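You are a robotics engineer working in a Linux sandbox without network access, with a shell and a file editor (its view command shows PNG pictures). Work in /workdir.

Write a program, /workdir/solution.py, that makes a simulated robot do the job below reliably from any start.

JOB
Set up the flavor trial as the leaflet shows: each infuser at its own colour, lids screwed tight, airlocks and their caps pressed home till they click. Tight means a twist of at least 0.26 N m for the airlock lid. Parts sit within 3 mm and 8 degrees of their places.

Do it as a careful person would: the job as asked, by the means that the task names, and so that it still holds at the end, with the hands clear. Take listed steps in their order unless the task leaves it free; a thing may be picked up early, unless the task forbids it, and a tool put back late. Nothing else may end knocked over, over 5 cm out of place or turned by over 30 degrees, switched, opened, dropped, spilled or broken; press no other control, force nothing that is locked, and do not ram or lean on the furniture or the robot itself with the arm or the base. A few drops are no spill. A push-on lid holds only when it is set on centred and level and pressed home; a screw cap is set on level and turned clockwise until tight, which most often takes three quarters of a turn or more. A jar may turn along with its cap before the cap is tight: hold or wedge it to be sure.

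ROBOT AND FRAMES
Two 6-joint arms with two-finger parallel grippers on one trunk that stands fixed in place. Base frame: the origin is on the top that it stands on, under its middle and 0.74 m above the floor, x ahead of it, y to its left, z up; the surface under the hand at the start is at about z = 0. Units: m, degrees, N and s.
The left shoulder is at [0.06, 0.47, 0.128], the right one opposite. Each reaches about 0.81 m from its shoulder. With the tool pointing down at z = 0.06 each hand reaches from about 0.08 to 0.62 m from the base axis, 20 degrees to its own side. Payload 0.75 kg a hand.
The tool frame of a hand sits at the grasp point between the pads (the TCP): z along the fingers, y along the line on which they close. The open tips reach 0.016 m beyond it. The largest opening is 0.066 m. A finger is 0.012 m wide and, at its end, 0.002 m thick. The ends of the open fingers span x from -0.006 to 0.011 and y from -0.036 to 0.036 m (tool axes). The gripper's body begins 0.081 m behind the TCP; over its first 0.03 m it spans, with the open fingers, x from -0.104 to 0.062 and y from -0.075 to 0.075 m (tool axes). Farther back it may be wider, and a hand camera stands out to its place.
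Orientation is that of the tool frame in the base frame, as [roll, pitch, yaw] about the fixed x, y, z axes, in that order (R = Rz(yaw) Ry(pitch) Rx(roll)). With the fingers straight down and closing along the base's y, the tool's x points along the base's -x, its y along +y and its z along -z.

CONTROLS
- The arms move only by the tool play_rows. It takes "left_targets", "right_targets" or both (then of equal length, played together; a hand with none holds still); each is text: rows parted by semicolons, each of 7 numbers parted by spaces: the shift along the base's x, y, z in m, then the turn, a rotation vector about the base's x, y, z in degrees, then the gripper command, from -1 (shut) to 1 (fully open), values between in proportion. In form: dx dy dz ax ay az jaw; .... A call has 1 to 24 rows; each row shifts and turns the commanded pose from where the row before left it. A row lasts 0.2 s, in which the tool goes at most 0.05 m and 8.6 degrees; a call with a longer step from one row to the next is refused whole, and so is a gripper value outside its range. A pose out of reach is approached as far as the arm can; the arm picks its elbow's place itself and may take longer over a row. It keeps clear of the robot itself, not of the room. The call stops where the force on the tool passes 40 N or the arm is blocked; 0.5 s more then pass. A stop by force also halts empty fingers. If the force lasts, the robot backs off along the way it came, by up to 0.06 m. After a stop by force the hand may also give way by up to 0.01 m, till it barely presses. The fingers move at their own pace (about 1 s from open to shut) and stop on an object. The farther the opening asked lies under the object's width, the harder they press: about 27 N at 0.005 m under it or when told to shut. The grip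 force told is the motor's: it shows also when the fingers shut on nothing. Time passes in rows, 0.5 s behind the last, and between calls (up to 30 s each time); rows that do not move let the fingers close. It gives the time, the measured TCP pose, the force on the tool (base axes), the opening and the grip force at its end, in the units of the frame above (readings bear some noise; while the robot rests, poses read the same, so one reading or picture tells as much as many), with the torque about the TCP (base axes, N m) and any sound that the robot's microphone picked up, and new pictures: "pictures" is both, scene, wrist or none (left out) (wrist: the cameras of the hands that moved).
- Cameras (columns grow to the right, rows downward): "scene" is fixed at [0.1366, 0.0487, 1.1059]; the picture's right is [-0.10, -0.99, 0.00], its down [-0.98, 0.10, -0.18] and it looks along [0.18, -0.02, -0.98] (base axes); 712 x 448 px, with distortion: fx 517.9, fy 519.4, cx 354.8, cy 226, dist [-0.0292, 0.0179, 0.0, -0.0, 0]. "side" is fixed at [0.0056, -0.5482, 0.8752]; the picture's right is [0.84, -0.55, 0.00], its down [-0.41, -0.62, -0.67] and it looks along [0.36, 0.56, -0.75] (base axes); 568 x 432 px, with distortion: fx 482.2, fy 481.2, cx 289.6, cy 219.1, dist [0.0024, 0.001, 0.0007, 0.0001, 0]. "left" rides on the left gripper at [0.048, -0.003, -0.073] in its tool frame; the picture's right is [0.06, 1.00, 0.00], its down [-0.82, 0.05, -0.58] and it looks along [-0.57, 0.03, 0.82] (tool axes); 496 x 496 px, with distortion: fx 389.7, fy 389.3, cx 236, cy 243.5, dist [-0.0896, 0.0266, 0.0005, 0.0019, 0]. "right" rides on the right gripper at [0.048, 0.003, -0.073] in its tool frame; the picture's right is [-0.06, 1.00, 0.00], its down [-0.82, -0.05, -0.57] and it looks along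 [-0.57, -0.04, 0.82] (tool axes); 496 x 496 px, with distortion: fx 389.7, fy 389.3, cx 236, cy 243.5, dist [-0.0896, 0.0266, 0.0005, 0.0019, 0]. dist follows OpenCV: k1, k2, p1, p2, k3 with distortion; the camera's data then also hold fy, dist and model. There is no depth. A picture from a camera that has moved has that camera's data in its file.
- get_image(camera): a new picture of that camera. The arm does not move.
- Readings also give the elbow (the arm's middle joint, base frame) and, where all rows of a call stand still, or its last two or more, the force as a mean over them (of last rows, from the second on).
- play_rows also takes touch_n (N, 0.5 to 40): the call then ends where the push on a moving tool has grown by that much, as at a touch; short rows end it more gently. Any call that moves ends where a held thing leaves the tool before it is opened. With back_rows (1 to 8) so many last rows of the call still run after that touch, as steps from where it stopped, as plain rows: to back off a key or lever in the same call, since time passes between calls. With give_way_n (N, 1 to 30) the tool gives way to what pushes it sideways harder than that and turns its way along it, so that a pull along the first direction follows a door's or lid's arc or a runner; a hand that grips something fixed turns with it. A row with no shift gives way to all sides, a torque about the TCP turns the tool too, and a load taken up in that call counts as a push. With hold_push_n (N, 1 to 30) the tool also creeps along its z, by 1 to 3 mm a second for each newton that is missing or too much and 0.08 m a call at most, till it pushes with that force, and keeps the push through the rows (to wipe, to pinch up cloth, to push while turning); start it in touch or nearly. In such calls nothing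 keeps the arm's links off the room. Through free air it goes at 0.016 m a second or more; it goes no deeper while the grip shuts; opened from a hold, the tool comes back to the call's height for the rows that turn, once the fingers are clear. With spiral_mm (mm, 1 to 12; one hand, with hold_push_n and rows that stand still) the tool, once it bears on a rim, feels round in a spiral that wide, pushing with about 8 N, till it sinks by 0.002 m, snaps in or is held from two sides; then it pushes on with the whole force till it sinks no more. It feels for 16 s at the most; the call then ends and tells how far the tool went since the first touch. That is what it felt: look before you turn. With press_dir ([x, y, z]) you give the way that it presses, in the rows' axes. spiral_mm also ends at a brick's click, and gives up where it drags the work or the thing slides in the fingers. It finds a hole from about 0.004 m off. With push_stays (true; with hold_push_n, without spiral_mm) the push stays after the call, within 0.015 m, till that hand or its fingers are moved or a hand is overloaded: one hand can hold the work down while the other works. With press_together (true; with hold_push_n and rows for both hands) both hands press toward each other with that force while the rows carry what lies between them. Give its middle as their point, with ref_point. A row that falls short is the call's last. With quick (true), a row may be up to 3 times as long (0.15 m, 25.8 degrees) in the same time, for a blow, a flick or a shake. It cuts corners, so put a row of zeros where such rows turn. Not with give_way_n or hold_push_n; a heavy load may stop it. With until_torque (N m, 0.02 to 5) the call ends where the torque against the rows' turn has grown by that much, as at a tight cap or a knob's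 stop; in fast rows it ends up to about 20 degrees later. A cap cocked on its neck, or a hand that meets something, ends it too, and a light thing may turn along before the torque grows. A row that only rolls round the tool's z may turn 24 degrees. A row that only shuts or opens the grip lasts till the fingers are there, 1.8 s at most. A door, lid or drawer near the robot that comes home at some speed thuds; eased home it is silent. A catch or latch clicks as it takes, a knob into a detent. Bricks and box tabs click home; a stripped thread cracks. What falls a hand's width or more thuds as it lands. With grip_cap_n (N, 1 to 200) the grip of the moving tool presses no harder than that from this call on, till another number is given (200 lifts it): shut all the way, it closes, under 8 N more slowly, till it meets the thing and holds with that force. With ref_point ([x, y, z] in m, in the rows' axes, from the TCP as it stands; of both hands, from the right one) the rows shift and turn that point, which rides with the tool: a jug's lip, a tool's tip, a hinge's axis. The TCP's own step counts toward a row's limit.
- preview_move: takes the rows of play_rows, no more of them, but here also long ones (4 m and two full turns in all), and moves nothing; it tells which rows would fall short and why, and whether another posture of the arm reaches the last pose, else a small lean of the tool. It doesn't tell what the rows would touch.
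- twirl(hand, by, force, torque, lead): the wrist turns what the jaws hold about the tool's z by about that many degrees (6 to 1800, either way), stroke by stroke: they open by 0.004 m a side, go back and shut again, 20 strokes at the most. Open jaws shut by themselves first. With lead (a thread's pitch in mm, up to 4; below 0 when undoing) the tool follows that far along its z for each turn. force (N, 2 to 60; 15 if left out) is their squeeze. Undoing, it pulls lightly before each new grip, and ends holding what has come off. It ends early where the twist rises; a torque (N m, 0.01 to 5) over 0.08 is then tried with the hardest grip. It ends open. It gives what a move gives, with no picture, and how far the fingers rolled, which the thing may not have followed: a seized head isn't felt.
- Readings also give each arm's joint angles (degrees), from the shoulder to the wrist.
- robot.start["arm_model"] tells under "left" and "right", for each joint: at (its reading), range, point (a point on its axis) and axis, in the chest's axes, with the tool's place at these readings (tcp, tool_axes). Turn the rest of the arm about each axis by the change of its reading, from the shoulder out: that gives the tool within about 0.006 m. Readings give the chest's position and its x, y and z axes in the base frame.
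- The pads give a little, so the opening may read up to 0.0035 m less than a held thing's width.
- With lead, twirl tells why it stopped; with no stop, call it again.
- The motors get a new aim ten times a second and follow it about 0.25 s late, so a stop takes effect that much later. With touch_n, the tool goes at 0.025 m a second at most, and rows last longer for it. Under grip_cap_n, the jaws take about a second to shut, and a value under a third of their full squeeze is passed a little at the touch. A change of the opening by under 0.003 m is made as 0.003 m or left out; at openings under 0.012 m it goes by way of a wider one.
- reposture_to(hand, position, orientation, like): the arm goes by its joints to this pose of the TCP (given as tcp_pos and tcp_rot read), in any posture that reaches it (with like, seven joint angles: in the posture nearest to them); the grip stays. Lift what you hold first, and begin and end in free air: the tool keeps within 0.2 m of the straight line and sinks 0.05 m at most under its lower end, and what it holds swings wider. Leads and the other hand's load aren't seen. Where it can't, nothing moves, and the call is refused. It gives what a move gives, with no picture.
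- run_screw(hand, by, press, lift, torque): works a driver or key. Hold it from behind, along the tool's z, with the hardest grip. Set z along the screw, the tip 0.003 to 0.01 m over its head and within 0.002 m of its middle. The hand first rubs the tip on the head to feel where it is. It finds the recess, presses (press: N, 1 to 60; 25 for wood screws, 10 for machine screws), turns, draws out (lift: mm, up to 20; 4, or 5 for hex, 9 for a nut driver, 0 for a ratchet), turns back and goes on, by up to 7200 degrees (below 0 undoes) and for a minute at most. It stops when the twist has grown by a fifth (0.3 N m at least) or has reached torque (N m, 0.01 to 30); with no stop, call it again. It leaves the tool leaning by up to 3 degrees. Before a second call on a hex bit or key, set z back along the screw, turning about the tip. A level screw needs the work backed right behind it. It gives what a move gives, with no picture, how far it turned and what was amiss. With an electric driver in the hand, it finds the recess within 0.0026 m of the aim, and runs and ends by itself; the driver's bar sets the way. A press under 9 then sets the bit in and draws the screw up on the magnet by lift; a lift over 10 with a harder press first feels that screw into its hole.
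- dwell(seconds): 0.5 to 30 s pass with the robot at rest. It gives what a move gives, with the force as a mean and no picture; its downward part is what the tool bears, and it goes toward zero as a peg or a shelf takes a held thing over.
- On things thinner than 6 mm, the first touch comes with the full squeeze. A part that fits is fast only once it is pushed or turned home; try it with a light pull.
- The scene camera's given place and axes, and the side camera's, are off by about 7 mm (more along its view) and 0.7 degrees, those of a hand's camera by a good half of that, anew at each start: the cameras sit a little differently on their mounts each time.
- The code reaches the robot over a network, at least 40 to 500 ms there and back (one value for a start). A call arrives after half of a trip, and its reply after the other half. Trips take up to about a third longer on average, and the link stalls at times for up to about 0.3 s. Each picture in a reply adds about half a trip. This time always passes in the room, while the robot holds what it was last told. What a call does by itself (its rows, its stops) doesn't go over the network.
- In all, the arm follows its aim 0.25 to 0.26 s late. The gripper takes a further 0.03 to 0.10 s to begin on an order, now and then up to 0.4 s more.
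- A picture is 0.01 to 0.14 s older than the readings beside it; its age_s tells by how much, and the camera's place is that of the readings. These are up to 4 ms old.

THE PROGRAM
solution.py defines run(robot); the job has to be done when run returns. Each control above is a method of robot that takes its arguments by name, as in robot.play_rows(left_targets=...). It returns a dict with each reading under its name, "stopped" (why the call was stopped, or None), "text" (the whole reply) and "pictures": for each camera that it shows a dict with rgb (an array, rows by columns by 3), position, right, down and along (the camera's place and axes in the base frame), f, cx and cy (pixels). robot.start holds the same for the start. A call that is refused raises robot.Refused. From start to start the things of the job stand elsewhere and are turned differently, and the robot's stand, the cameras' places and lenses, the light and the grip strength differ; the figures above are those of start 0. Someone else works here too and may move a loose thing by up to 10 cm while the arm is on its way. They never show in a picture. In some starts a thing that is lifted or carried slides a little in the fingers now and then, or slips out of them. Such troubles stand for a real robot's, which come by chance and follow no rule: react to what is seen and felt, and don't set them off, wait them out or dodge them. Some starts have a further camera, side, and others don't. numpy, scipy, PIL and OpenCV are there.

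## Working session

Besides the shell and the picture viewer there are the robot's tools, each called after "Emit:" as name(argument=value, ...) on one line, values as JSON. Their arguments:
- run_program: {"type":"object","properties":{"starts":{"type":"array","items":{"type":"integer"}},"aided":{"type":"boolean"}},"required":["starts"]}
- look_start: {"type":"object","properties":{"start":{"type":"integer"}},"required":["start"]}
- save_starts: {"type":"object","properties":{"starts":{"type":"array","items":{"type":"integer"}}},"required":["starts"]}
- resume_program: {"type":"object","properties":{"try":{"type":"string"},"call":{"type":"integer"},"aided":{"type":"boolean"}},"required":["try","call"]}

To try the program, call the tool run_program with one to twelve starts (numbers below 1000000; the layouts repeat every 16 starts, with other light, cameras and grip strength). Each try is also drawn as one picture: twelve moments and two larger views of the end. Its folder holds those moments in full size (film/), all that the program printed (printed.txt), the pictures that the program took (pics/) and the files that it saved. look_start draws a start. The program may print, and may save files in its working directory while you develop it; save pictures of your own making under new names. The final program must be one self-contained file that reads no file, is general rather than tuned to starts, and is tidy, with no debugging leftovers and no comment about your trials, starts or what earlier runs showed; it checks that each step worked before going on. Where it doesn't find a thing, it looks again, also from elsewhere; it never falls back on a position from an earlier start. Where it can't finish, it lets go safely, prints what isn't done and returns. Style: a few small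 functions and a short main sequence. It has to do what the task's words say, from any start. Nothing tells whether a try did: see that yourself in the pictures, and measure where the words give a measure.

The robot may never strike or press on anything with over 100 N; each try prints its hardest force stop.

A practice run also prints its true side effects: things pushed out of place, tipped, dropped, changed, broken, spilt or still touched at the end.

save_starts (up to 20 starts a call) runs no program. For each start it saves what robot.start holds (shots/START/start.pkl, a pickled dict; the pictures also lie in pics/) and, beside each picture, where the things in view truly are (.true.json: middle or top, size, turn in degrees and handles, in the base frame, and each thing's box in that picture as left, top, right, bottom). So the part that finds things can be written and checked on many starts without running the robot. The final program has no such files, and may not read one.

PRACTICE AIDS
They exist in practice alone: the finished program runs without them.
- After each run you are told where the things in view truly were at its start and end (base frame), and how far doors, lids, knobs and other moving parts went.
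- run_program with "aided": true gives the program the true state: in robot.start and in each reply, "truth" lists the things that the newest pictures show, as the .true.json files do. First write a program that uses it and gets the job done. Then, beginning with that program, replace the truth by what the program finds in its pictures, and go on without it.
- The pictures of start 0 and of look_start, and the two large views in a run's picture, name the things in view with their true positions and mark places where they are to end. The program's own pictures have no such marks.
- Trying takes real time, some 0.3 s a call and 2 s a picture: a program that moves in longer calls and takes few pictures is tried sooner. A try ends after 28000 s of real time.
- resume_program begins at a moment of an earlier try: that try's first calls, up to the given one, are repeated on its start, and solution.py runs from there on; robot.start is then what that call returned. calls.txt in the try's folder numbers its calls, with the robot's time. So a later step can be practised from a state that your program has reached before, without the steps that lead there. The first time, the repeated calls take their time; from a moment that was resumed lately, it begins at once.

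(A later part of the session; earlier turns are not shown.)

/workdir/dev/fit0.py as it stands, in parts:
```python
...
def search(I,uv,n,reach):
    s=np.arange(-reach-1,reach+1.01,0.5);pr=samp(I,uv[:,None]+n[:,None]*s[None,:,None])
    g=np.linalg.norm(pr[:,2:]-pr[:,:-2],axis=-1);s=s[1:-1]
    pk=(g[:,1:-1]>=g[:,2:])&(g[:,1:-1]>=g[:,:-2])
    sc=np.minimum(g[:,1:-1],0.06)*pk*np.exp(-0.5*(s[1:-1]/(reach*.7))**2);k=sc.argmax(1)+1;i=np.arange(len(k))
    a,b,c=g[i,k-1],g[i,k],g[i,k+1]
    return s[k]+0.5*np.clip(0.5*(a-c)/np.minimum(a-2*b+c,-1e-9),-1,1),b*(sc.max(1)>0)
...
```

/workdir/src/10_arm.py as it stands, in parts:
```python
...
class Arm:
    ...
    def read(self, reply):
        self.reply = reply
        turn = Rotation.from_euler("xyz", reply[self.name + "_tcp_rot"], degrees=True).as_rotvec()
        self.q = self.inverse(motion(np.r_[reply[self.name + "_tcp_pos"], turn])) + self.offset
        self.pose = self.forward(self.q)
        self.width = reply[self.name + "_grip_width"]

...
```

```bash
cd /workdir; python3 - <<'E'
import re
L=open('runs/030_start16/calls.log').read().splitlines()
for i,l in enumerate(L):
    m=re.search(r'jar\[(-?\d+), (-?\d+), (-?\d+)\]/(\d+)',l)
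    if m and int(m.group(3))>60 and abs(int(m.group(2))-60)<25 and int(l.split()[0])>370:
        print('\n'.join(x[:200] for x in L[i-9:i+4])); break
E
sed -n 14,32p runs/030_start16/calls.log | cut -c1-170
```

```text
1172 l twist<screw_down [331.8  55.4 106.2] F [ 3.2 -4.7 13.4] w 55.4 lid[334, 59, 103]/0/156 inf[334, 59, 82]/0/27 jar[334, 59, 55]/0/-30
1173 l twist<screw_down [331.6  55.1 105.9] F [ 1.6 -3.1 12.9] w 55.4 lid[333, 59, 103]/0/121 inf[334, 59, 82]/0/-7 jar[333, 59, 55]/0/-64
1174 l twist<screw_down [331.6  54.7 105.8] F [-0.4  1.2 10.4] w 55.4 lid[333, 59, 103]/0/86 inf[333, 58, 82]/0/-42 jar[333, 59, 55]/0/-99
1175 l twist<screw_down [331.2  55.  105.4] F [-0.5 -0.1  9.4] w 55.4 lid[332, 59, 103]/0/52 inf[333, 59, 82]/0/-76 jar[332, 59, 55]/0/-133
1176 l twist<screw_down [330.6  54.9  98.7] F [ 4.9 -8.  17.4] w 54.2 lid[332, 59, 103]/0/47 inf[333, 58, 82]/0/-82 jar[332, 59, 55]/0/-139
1177 l twist<screw_down [331.1  55.4  93.8] F [ 3.5 -3.7 19.8] w 52.2 lid[333, 60, 103]/0/33 inf[333, 59, 82]/0/-96 jar[333, 60, 55]/0/-153
1178 l twist<screw_down [332.7  54.9  93.8] F [ 3.3 -2.7 21.9] w 52.2 lid[334, 59, 103]/0/18 inf[334, 58, 83]/0/-110 jar[334, 59, 56]/0/-167
1179 l let_go<screw_down [333.3  55.9  95.8] F [-5.5  8.2  0.1] w 52.2 lid[335, 60, 105]/1/18 inf[334, 59, 85]/1/-110 jar[334, 60, 58]/1/-167
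1180 l grip<let_go [336.7  56.5  96.4] F [-1.1  0.9 -2.2] w 65.8 lid[332, 60, 104]/0/18 inf[332, 59, 83]/0/-111 jar[332, 59, 56]/0/-167
1181 l let_go<screw_down [340.   58.6 146.8] F [-1.6  0.2 -5.7] w 66.1 inf[380, 54, 80]/53/-104 jar[359, 57, 64]/53/-157 hol[329, 36, 17]/0/-91
1182 l park<travel [374.6 565.2 343.9] F [9.3 1.4 7. ] w 66.1
1183 l park<travel [245.9 658.4 335.4] F [5.5 4.7 6.5] w 66.1
1184 l anchor<park [246.5 659.1 334.5] F [3.4 4.5 7.2] w 66.1
370 l twist<screw_down [330.7  58.5 113.1] F [ 1.5 -0.8  9.7] w 54.5 lid[332, 63, 109]/0/-60 inf[333, 62, 83]/0/21 jar[333, 62, 56]/0/-40
371 l twist<screw_down [330.6  58.6 112.8] F [ 1.1 -1.7 10.3] w 54.5 lid[332, 63, 108]/0/-96 inf[333, 62, 83]/0/20 jar[332, 62, 56]/0/-41
372 l twist<screw_down [330.8  58.6 112.2] F [ 2.3 -2.6 10.2] w 54.5 lid[333, 63, 108]/0/-131 inf[333, 62, 83]/0/19 jar[333, 62, 56]/0/-41
373 l twist<screw_down [330.7  58.5 111.7] F [ 2.  -2.9 10.9] w 54.5 lid[333, 63, 108]/0/-166 inf[333, 62, 83]/0/19 jar[333, 62, 56]/0/-41
374 l twist<screw_down [330.5  58.3 111.4] F [ 1.5 -0.9  9.8] w 54.5 lid[333, 62, 107]/0/159 inf[333, 62, 82]/0/19 jar[333, 62, 55]/0/-41
375 l twist<screw_down [330.6  58.2 111. ] F [ 2.5 -2.8 11.1] w 54.5 lid[333, 62, 107]/0/124 inf[333, 62, 82]/0/19 jar[333, 62, 55]/0/-42
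376 l twist<screw_down [330.5  58.2 110.5] F [ 2.1 -2.3 11.8] w 54.5 lid[333, 62, 106]/0/89 inf[333, 62, 82]/0/19 jar[333, 62, 55]/0/-42
377 l twist<screw_down [330.6  58.2 110.1] F [1.3 0.  9.6] w 54.5 lid[332, 62, 106]/0/54 inf[333, 62, 82]/0/18 jar[333, 62, 55]/0/-42
378 l let_go<screw_down [330.7  57.8 110.3] F [ 3.7 -4.5 -1.1] w 54.5 lid[333, 62, 106]/0/54 inf[333, 61, 83]/0/19 jar[333, 62, 56]/0/-42
379 l grip<let_go [330.9  56.7 110.4] F [ 5.9 -7.1 -0.5] w 65.5 lid[333, 62, 106]/0/54 inf[333, 61, 83]/0/19 jar[333, 62, 56]/0/-42
380 l let_go<screw_down [328.7  56.9 163.2] F [ 0.3  1.7 -5.5] w 65.5 lid[333, 62, 106]/0/54 inf[333, 61, 83]/0/19 jar[333, 62, 56]/0/-42
381 l travel<stand_over [329.1  55.9 167.7] F [-5.   5.2 -2.3] w 65.5 lid[333, 62, 106]/0/54 inf[333, 61, 83]/0/19 jar[333, 62, 56]/0/-42
382 l travel<stand_over [331.7  57.8 169.2] F [-7.8 11.9 -4.9] w 65.5 lid[333, 62, 106]/0/54 inf[333, 61, 83]/0/19 jar[333, 62, 56]/0/-42
383 l travel<stand_over [332.5  58.3 152.8] F [ 0.7 -3.4  4.2] w 65.5 lid[333, 62, 106]/0/54 inf[333, 61, 83]/0/19 jar[333, 62, 56]/0/-42
385 l reach_in<screw_down [332.2  58.6 131.9] F [ 0.9 -1.8  3.7] w 65.5 lid[333, 62, 106]/0/54 inf[333, 61, 83]/0/19 jar[333, 62, 56]/0/-42
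386 l settle<reach_in [330.5  57.8 128.7] F [ 3.1 -4.3  3.1] w 65.5 lid[333, 62, 106]/0/54 inf[333, 61, 83]/0/19 jar[333, 62, 56]/0/-42
387 l reach_in<screw_down [329.8  57.8 109.9] F [ 1.  -1.3  2.8] w 65.5 lid[333, 62, 106]/0/54 inf[333, 61, 83]/0/19 jar[333, 62, 56]/0/-42
388 l grip<screw_down [329.9  57.4 108.8] F [-0.6  2.3  3.3] w 55.4 lid[332, 61, 106]/1/54 inf[332, 61, 83]/1/19 jar[332, 62, 56]/1/-42
389 l twist<screw_down [330.6  58.  108.1] F [ 2. -2. 12.] w 55.4 lid[332, 62, 106]/0/20 inf[332, 61, 83]/0/19 jar[333, 62, 56]/0/-42
```

```bash
cd /workdir && ls && wc -l src/*.py dev/log.py && cat dev/cfg.json
```

```text
__pycache__
build.sh
dev
jc.py
mont.py
old
ov.py
pics
pm.py
runs
shots
solution.py
src
start0
v
   87 src/00_head.py
  158 src/10_arm.py
   41 src/15_shapes.py
   97 src/17_parts.py
  112 src/20_sight.py
   89 src/30_survey.py
  135 src/33_bench.py
   70 src/35_calib.py
  120 src/45_plan.py
  221 src/50_skills.py
   54 src/90_main.py
  124 dev/log.py
 1308 total
{"stop_at":"airlock bell","resume":["028_start16",355]}
```

```bash
cd /workdir && cat src/00_head.py src/10_arm.py src/15_shapes.py src/17_parts.py
```

```text
"""Sets up the flavor trial in the leaflet's order: jars, infusers, lids, airlock bodies, bells, caps, thermometer.

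Poses are 4 x 4 matrices, lengths metres, angles radians. A part's own frame has its origin in the middle of its foot
and z up its axis.
"""
from copy import copy
from dataclasses import dataclass
from itertools import permutations, product

import cv2
import numpy as np
from numpy.linalg import inv
from scipy.optimize import least_squares
from scipy.spatial import cKDTree
from scipy.spatial.transform import Rotation

MM, DEG = 0.001, np.pi / 180
UP = np.array([0.0, 0.0, 1.0])


class Mishap(Exception):
    """A step did not work out."""


# ---------------------------------------------------------------- geometry

def norm(v):
    return np.linalg.norm(v, axis=-1)


def unit(v):
    return v / np.maximum(norm(v), 1e-12)[..., None]


def shift(x=0.0, y=0.0, z=0.0):
    return np.array([[1, 0, 0, x], [0, 1, 0, y], [0, 0, 1, z], [0, 0, 0, 1.0]])


def pitch(a):
    c, s = np.cos(a), np.sin(a)
    return np.array([[c, 0, s, 0], [0, 1, 0, 0], [-s, 0, c, 0], [0, 0, 0, 1]])


def spin(a):
    c, s = np.cos(a), np.sin(a)
    return np.array([[c, -s, 0, 0], [s, c, 0, 0], [0, 0, 1, 0], [0, 0, 0, 1]])


def motion(twist, pivot=np.zeros(3)):
    """The pose (or poses) that a shift and a rotation vector about the pivot lead to."""
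    pose = np.zeros(twist.shape[:-1] + (4, 4))
    pose[..., :3, :3] = turn = Rotation.from_rotvec(twist[..., 3:]).as_matrix()
    pose[..., :3, 3] = twist[..., :3] + pivot - turn @ pivot
    pose[..., 3, 3] = 1
    return pose


def twist_of(pose):
    return np.r_[pose[:3, 3], Rotation.from_matrix(pose[:3, :3]).as_rotvec()]


def apply(pose, points):
    return np.asarray(points) @ pose[..., :3, :3].swapaxes(-1, -2) + (pose[..., None, :3, 3] if pose.ndim > 2 else pose[:3, 3])


def bearing(v):
    return np.arctan2(v[..., 1], v[..., 0])


def apart(a, b):
    """The level distance between two poses."""
    return norm(a[:2, 3] - b[:2, 3])


def angle_between(a, b):
    return np.arccos(np.clip((np.sum(a[:3, :3] * b[:3, :3]) - 1) / 2, -1, 1))


def excess(value, easy, step):
    return (np.maximum(value - easy, 0) / step)**2


def spread(*values):
    """Six uncertainties given in mm and degrees."""
    return np.array(values) * np.repeat([MM, DEG], 3)


# ---------------------------------------------------------------- arms

ELBOW, FOREARM, HAND = np.array([0.0595, 0.0, 0.3]), 0.3, 0.2
LOWEST, HIGHEST = DEG * np.array([[-172, -100, 5, -172, -102, -172], [172, 68, 170, 172, 122, 172]])
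FRICTION_BAND = DEG * np.array([0.3, 0.55, 0.5, 0.14, 0.1, 0.2])
STIFFNESS = np.array([200, 230, 240, 80, 80, 80])
WIDEST, PAD = 0.066, 0.003


def box(x0, x1, y, z0, z1):
    """Balls (x, y, z, radius) that fill a box."""
    return [(*p, 0.005) for p in product(*(np.linspace(a, b, int((b - a) / 0.024) + 2) for a, b in ((x0, x1), (-y, y), (z0, z1))))]


BULK = np.array(box(-0.027, 0.027, 0.075, -0.11, -0.06) + box(0.03, 0.062, 0.02, -0.1, -0.066) + box(-0.12, -0.03, 0.03, -0.13, -0.081)
                + [(0, 0, z, 0.045) for z in (-0.14, -0.18, -0.22)])
FINGER = np.array([(x, y, z, 0) for z in np.linspace(0.015, -0.057, 10) for y in (0, 0.0086 - 0.44 * z) for x in
                   np.linspace(np.interp(z, [-0.057, 0.015], [-0.03, -0.0025]), np.interp(z, [-0.055, -0.04, 0.015], [0.028, 0.017, 0.008]), 3)])


def leaning(heading, tilt=0.0):
    """The tool pointing down, leant by tilt toward the heading, which is also the way that its camera looks."""
    return spin(heading) @ pitch(np.pi - tilt)


class Arm:
    """One arm. Its joint readings are off by constant angles (offset), and so is the seat of its camera (mount)."""

    def __init__(self, robot, name):
        self.robot, self.name = robot, name
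        self.sign = -1 if name == "left" else 1
        self.shoulder = np.add(robot.start["arm_model"][name]["point"][1], robot.start["chest position"])
        self.offset, self.slack, self.opening, self.heard = np.zeros(6), np.zeros(6), WIDEST, ""
        self.held, self.grasp, self.parked = None, None, False
        self.read(robot.start)
        self.aim, self.command = self.q, self.pose
        self.mount = inv(self.pose) @ View(robot.start["pictures"][name]).pose

    def links(self, q):
        """The poses of elbow and tool."""
        s = self.sign
        elbow = shift(*self.shoulder) @ spin(s * q[0]) @ pitch(q[1]) @ shift(*ELBOW) @ pitch(q[2])
        return elbow, elbow @ shift(z=FOREARM) @ spin(s * q[3]) @ pitch(q[4]) @ spin(s * q[5]) @ shift(z=HAND)

    def forward(self, q):
        return self.links(q)[1]

    def span(self, pose):
        return norm(pose[:3, 3] - HAND * pose[:3, 2] - self.shoulder)

    def inverse(self, pose):
        s, upper, kink = self.sign, norm(ELBOW), np.arctan2(ELBOW[0], ELBOW[2])
        wrist, span = pose[:3, 3] - HAND * pose[:3, 2] - self.shoulder, np.clip(self.span(pose), 0.05, 0.6057)
        lift = np.arctan2(norm(wrist[:2]), wrist[2]) - kink - np.arccos((upper**2 + span**2 - FOREARM**2) / (2 * upper * span))
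        bend = np.pi + kink - np.arccos((upper**2 + FOREARM**2 - span**2) / (2 * upper * FOREARM))
        m = (spin(bearing(wrist)) @ pitch(lift + bend)).T @ pose
        return np.array([s * bearing(wrist), lift, bend, s * bearing(m[:, 2]), np.arccos(np.clip(m[2, 2], -1, 1)),
                         s * np.arctan2(m[2, 1], -m[2, 0])])

    def strain(self, pose):
        """What it costs to work at a pose: nothing while the joints are far from their limits."""
        q, span = self.inverse(pose), self.span(pose)
        limits = np.maximum(LOWEST - q, q - HIGHEST)
        if span > 0.598 or limits.max() > 0 or q[4] < 12 * DEG:
            return np.inf
        return (excess(limits, -12 * DEG, 5 * DEG).sum() + excess(span, 0.565, 0.018) + excess(-span, -0.26, 0.03)
                + excess(-q[4], -30 * DEG, 10 * DEG) + excess(abs(q[3]), 20 * DEG, 70 * DEG))

    def balls(self, pose, opening, load=None):
        """Middles and radii of balls that stand for forearm and hand, and for a load given by its outline in the tool frame."""
        finger = FINGER + [0, opening / 2, 0, 0]
        balls = np.vstack([BULK, finger, finger * [1, -1, 1, 1], np.zeros((0, 4)) if load is None else np.c_[load, 0 * load[:, 0]]])
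        forearm = np.linspace(self.links(self.inverse(pose))[0][:3, 3], pose[:3, 3] - HAND * pose[:3, 2], 7)
        return np.vstack([apply(pose, balls[:, :3]), forearm]), np.r_[balls[:, 3], [0.045] * 7]

    def raised(self, pose, level):
        """The pose lifted to a level, and drawn in toward the shoulder where it would be out of reach there."""
        pose = shift(z=max(level - pose[2, 3], 0)) @ pose
        wrist = pose[:3, 3] - HAND * pose[:3, 2] - self.shoulder
        return shift(*wrist[:2] * min(np.sqrt(0.597**2 - wrist[2]**2) / norm(wrist[:2]) - 1, 0)) @ pose

    def leaning_on(self, force):
        """How far the joints have to be led beyond their place to bear on something with a force."""
        return np.array([(self.forward(self.q + e) - self.pose)[:3, 3] @ force for e in 1e-5 * np.eye(6)]) / 1e-5 / STIFFNESS

    def read(self, reply):
        self.reply = reply
        turn = Rotation.from_euler("xyz", reply[self.name + "_tcp_rot"], degrees=True).as_rotvec()
        self.q = self.inverse(motion(np.r_[reply[self.name + "_tcp_pos"], turn])) + self.offset
        self.pose = self.forward(self.q)
        self.width = reply[self.name + "_grip_width"]

    def play(self, path):
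        """Leads the joints through the path, allowing for their friction. Gives the reason if the robot stopped short."""
        q, rows, lead = self.aim, [], self.inverse(self.command) - self.aim - self.slack
        for goal in path:
            self.slack += (np.sign(goal - q) * FRICTION_BAND - self.slack) * np.minimum(abs(goal - q) / (0.3 * DEG), 1)
            q, before, self.command = goal, self.command, self.forward(goal + self.slack + lead)
            step = np.r_[(self.command - before)[:3, 3], twist_of(self.command @ inv(before))[3:] / DEG]
            n = int(max(norm(step[:3]) / 0.049, norm(step[3:]) / 8.5)) + 1
            rows += [" ".join(f"{v:.6f}" for v in [*step / n, 2 * self.opening / WIDEST - 1])] * n
        self.heard, self.parked = "", False
        for k in range(0, len(rows), 24):
            self.read(self.robot.play_rows(**{self.name + "_targets": ";".join(rows[k:k + 24])}))
            self.heard += " ".join(line for line in self.reply["text"].splitlines() if line.startswith("heard"))
            if self.reply["stopped"]:
                self.aim, self.command, self.slack = self.q, self.forward(self.q - self.offset), np.zeros(6)
                return self.reply["stopped"]
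        self.aim = q

    def anchor(self):
        """Sends the arm to the pose that it was led to, so that the robot's commanded pose is known exactly."""
        turn = Rotation.from_matrix(self.command[:3, :3]).as_euler("xyz", degrees=True)
        self.read(self.robot.reposture_to(hand=self.name, position=self.command[:3, 3].tolist(), orientation=turn.tolist(),
                                          like=self.reply[self.name + "_joint angles"]))
        self.aim = self.q

    def go(self, path):
        if self.play(path):
            raise Mishap(f"the {self.name} arm was stopped: {self.reply['stopped']}")

    def line(self, pose, step=0.03, start=None):
        """The joint path that takes the tool straight to a pose."""
        start = self.forward(self.aim) if start is None else start
        way = twist_of(inv(start) @ pose)
        n = int(max(norm(way[:3]) / step, norm(way[3:]) / 0.12)) + 1
        return [self.inverse(start @ motion(way * k / n)) for k in range(1, n + 1)]

    def swing(self, q, start=None):
        """The joint path that turns all joints evenly."""
        start = self.aim if start is None else start
        n = int((abs(q - start) / [0.07, 0.07, 0.07, 0.12, 0.12, 0.13]).max()) + 1
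        return [start + (q - start) * k / n for k in range(1, n + 1)]

    def settle(self, pose, within=0.7 * MM, tries=4):
        """Corrects what the soft joints leave, coming in from the side from which the tool will go on down."""
        goal = self.inverse(pose)
        back = goal - np.where(self.inverse(shift(z=-0.015) @ pose) - goal < -1e-3, -1, 1) * 0.35 * DEG
        for k in range(tries):
            self.aim = self.q if k < 2 else (self.q + goal) / 2
            self.go([back, back, (back + goal) / 2, goal])
            if norm((self.pose - pose)[:3, 3] * [1, 1, 0.4]) < within:
                break

    def grip(self, opening):
        self.opening = min(opening, WIDEST)
        self.play([self.aim])

    def view(self, picture=None):
        """A picture of the hand's camera, with the fingers marked as hiding what lies behind them."""
        picture = picture or self.robot.get_image(camera=self.name)["pictures"][self.name]
        view, y = View(picture, self.pose @ self.mount), self.width / 2
        for side in (1, -1):
            view.hide([(-0.003, side * y, 0.015), (0.009, side * y, 0.015), (-0.014, side * y, -0.05),
                       (0.022, side * (y + 0.014), -0.04), (0.0, side * (y + 0.06), -0.04)], self.pose)
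        return view


# ---------------------------------------------------------------- shapes and their edges

def ring(radius, z, x=0.0, y=0.0):
    a = np.linspace(0, 2 * np.pi, int(16 + 1000 * radius), endpoint=False)
    c, s = np.cos(a), np.sin(a)
    return np.c_[x + radius * c, y + radius * s, z + 0 * a, -s, c, 0 * a]


def stroke(a, b, step=0.004):
    a, b = np.array(a), np.array(b)
    n = int(norm(b - a) / step) + 1
    return np.c_[a + (b - a) * (np.arange(n)[:, None] + 0.5) / n, np.tile(unit(b - a), (n, 1))]


def rectangle(x0, x1, y0, y1, z, step=0.006):
    corners = [(x0, y0, z), (x1, y0, z), (x1, y1, z), (x0, y1, z)]
    return np.vstack([stroke(corners[k - 1], corners[k], step) for k in range(4)])


def turned_edges(walls, rings, eye, glass=False):
    """Points and directions of the edges that a stack of cylinders (radius, from, to) shows to an eye."""
    edges = [ring(*r) for r in rings]
    for radius, z0, z1 in walls:
        graze = np.arccos(min(radius / norm(eye[:2]), 1))
        for a in bearing(eye) + np.array([-graze, graze]) if graze else ():
            x, y = radius * np.cos(a), radius * np.sin(a)
            edges.append(stroke((x, y, z0), (x, y, z1)))
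    edges = np.vstack(edges)
    rays = edges[:, None, :3] + unit(eye - edges[:, None, :3]) * np.geomspace(0.001, 0.08, 16)[:, None]
    hidden = np.zeros(len(edges), bool)
    for radius, z0, z1 in () if glass else walls:
        hidden |= ((norm(rays[..., :2]) < radius - 0.0003) & (rays[..., 2] > z0) & (rays[..., 2] < z1)).any(1)
    return edges[~hidden]


def finger_edges(eye=None):
    """The outline that the open fingers show to the hand's camera, in the tool frame."""
    corners = np.array([[-0.0109, 0.033, -0.0355], [-0.0023, 0.033, 0.0145], [0.008, 0.033, 0.0145], [0.0144, 0.0389, -0.0105]])
    return np.vstack([stroke(a * side, b * side, 0.0015) for side in ([1, 1, 1], [1, -1, 1]) for a, b in zip(corners, corners[1:])])


# ---------------------------------------------------------------- the things of the job

@dataclass(frozen=True)
class Block:
    """The holder or the rack."""
    name: str
    half: tuple
    height: float
    holes: tuple           # radius, height, x, y
    tags: tuple = ()       # x from, x to, y from, y to
    radius: float = 0.0
    least: float = 0.3

    def edges(self, eye=None):
        x, y = self.half
        return np.vstack([rectangle(-x, x, -y, y, self.height, 0.01), *(ring(*hole) for hole in self.holes),
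                          *(rectangle(*tag, self.height) for tag in self.tags)])

    def outline(self):
        x, y = self.half
        return np.array(list(product((-x, x), (-y, y), (0, self.height))))


@dataclass(frozen=True)
class Kind:
    """A kind of round part."""
    name: str
    walls: tuple           # cylinders: radius, from, to
    rings: tuple           # round edges: radius, height
    hold: float            # the height at which the pads take it,
    depth: float           # and how far beyond the TCP that lies
    entry: float           # the height of its foot over the table when it meets its place,
    release: float         # when it is let go,
    seat: float            # and when it is home
    least: float = 0.4     # the poorest match of edges that counts as seeing it
    glass: bool = False
    half: tuple = (0.0, 0.0)

    @property
    def radius(self):
        return max(wall[0] for wall in self.walls)

    @property
    def height(self):
        return max(edge[1] for edge in self.rings)

    def edges(self, eye):
        return turned_edges(self.walls, self.rings, eye, self.glass)

    def outline(self):
        rings = [*self.rings, *((r, z) for r, *ends in self.walls for z in ends)]
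        return np.vstack([ring(*r)[::3, :3] for r in rings])


SLOTS = [(-0.1184, 0.0042), (-0.0231, 0.0042), (0.0722, 0.0042), (0.1393, 0.0042)]
WELL = 3
HOLDER = Block("holder", (0.165, 0.042), 0.034, tuple((0.027 if k < WELL else 0.0073, 0.0324, *xy) for k, xy in enumerate(SLOTS)),
               tuple((x - 0.0301, x + 0.0301, -0.0416, -0.0278) for x, _ in SLOTS[:WELL]))
RACK = Block("rack", (0.1145, 0.0185), 0.022, ())

JAR = Kind("jar", ((0.0263, 0.008, 0.075),), ((0.0212, 0.0955), (0.0241, 0.0955)),
           hold=0.076, depth=0.004, entry=0.034, release=0.008, seat=0.008, least=0.3, glass=True)
INFUSER = Kind("infuser", ((0.0195, 0, 0.044), (0.0239, 0.044, 0.047)), ((0.0195, 0), (0.0239, 0.044), (0.0239, 0.047), (0.0172, 0.047)),
               hold=0.0455, depth=0.009, entry=0.1035, release=0.070, seat=0.0595)
LID = Kind("lid", ((0.0282, 0, 0.0187), (0.01, 0.0187, 0.022)), ((0.0282, 0), (0.0282, 0.0187), (0.01, 0.0187), (0.01, 0.022)),
           hold=0.0115, depth=0.009, entry=0.1065, release=0.098, seat=0.092)
BODY = Kind("airlock body", ((0.0172, 0.026, 0.078), (0.0035, 0.001, 0.013)), ((0.0172, 0.026), (0.0172, 0.078)),
            hold=0.056, depth=0.003, entry=0.114, release=0.1, seat=0.097, least=0.2, glass=True)
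BELL = Kind("airlock bell", ((0.0103, 0, 0.0375),), ((0.0103, 0), (0.0103, 0.0375)),
            hold=0.033, depth=0.012, entry=0.175, release=0.15, seat=0.135)
CAP = Kind("airlock cap", ((0.021, 0, 0.0113),), ((0.0213, 0), (0.0207, 0.0113)),
           hold=0.009, depth=0.01, entry=0.175, release=0.168, seat=0.167)
THERMOMETER = Kind("thermometer", ((0.007, 0.02, 0.118), (0.0065, 0.118, 0.126)), ((0.0065, 0.118), (0.0065, 0.126)),
                   hold=0.105, depth=0.003, entry=0.034, release=0.008, seat=0.008, least=0.25)
ORDER = (JAR, INFUSER, LID, BODY, BELL, CAP, THERMOMETER)
GOES_ON = {INFUSER: JAR, LID: INFUSER, BODY: LID, BELL: BODY, CAP: BODY}
FLAVOURS = ("yellow", "purple", "green")


@dataclass(eq=False)
class Thing:
    kind: Kind
    look: str
    pose: np.ndarray = None
    slot: int = None
    done: bool = False

    def middle(self):
        return self.pose @ shift(z=self.kind.height / 2)


def lying(kind, pose, lean=0.0):
    """A part on its side with its middle over a pose on the table, its top toward x and raised by lean."""
    rise = max(kind.radius, kind.height / 2 * np.sin(lean) + 0.003)
    return pose @ shift(z=rise) @ pitch(np.pi / 2 - lean) @ shift(z=-kind.height / 2)
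```

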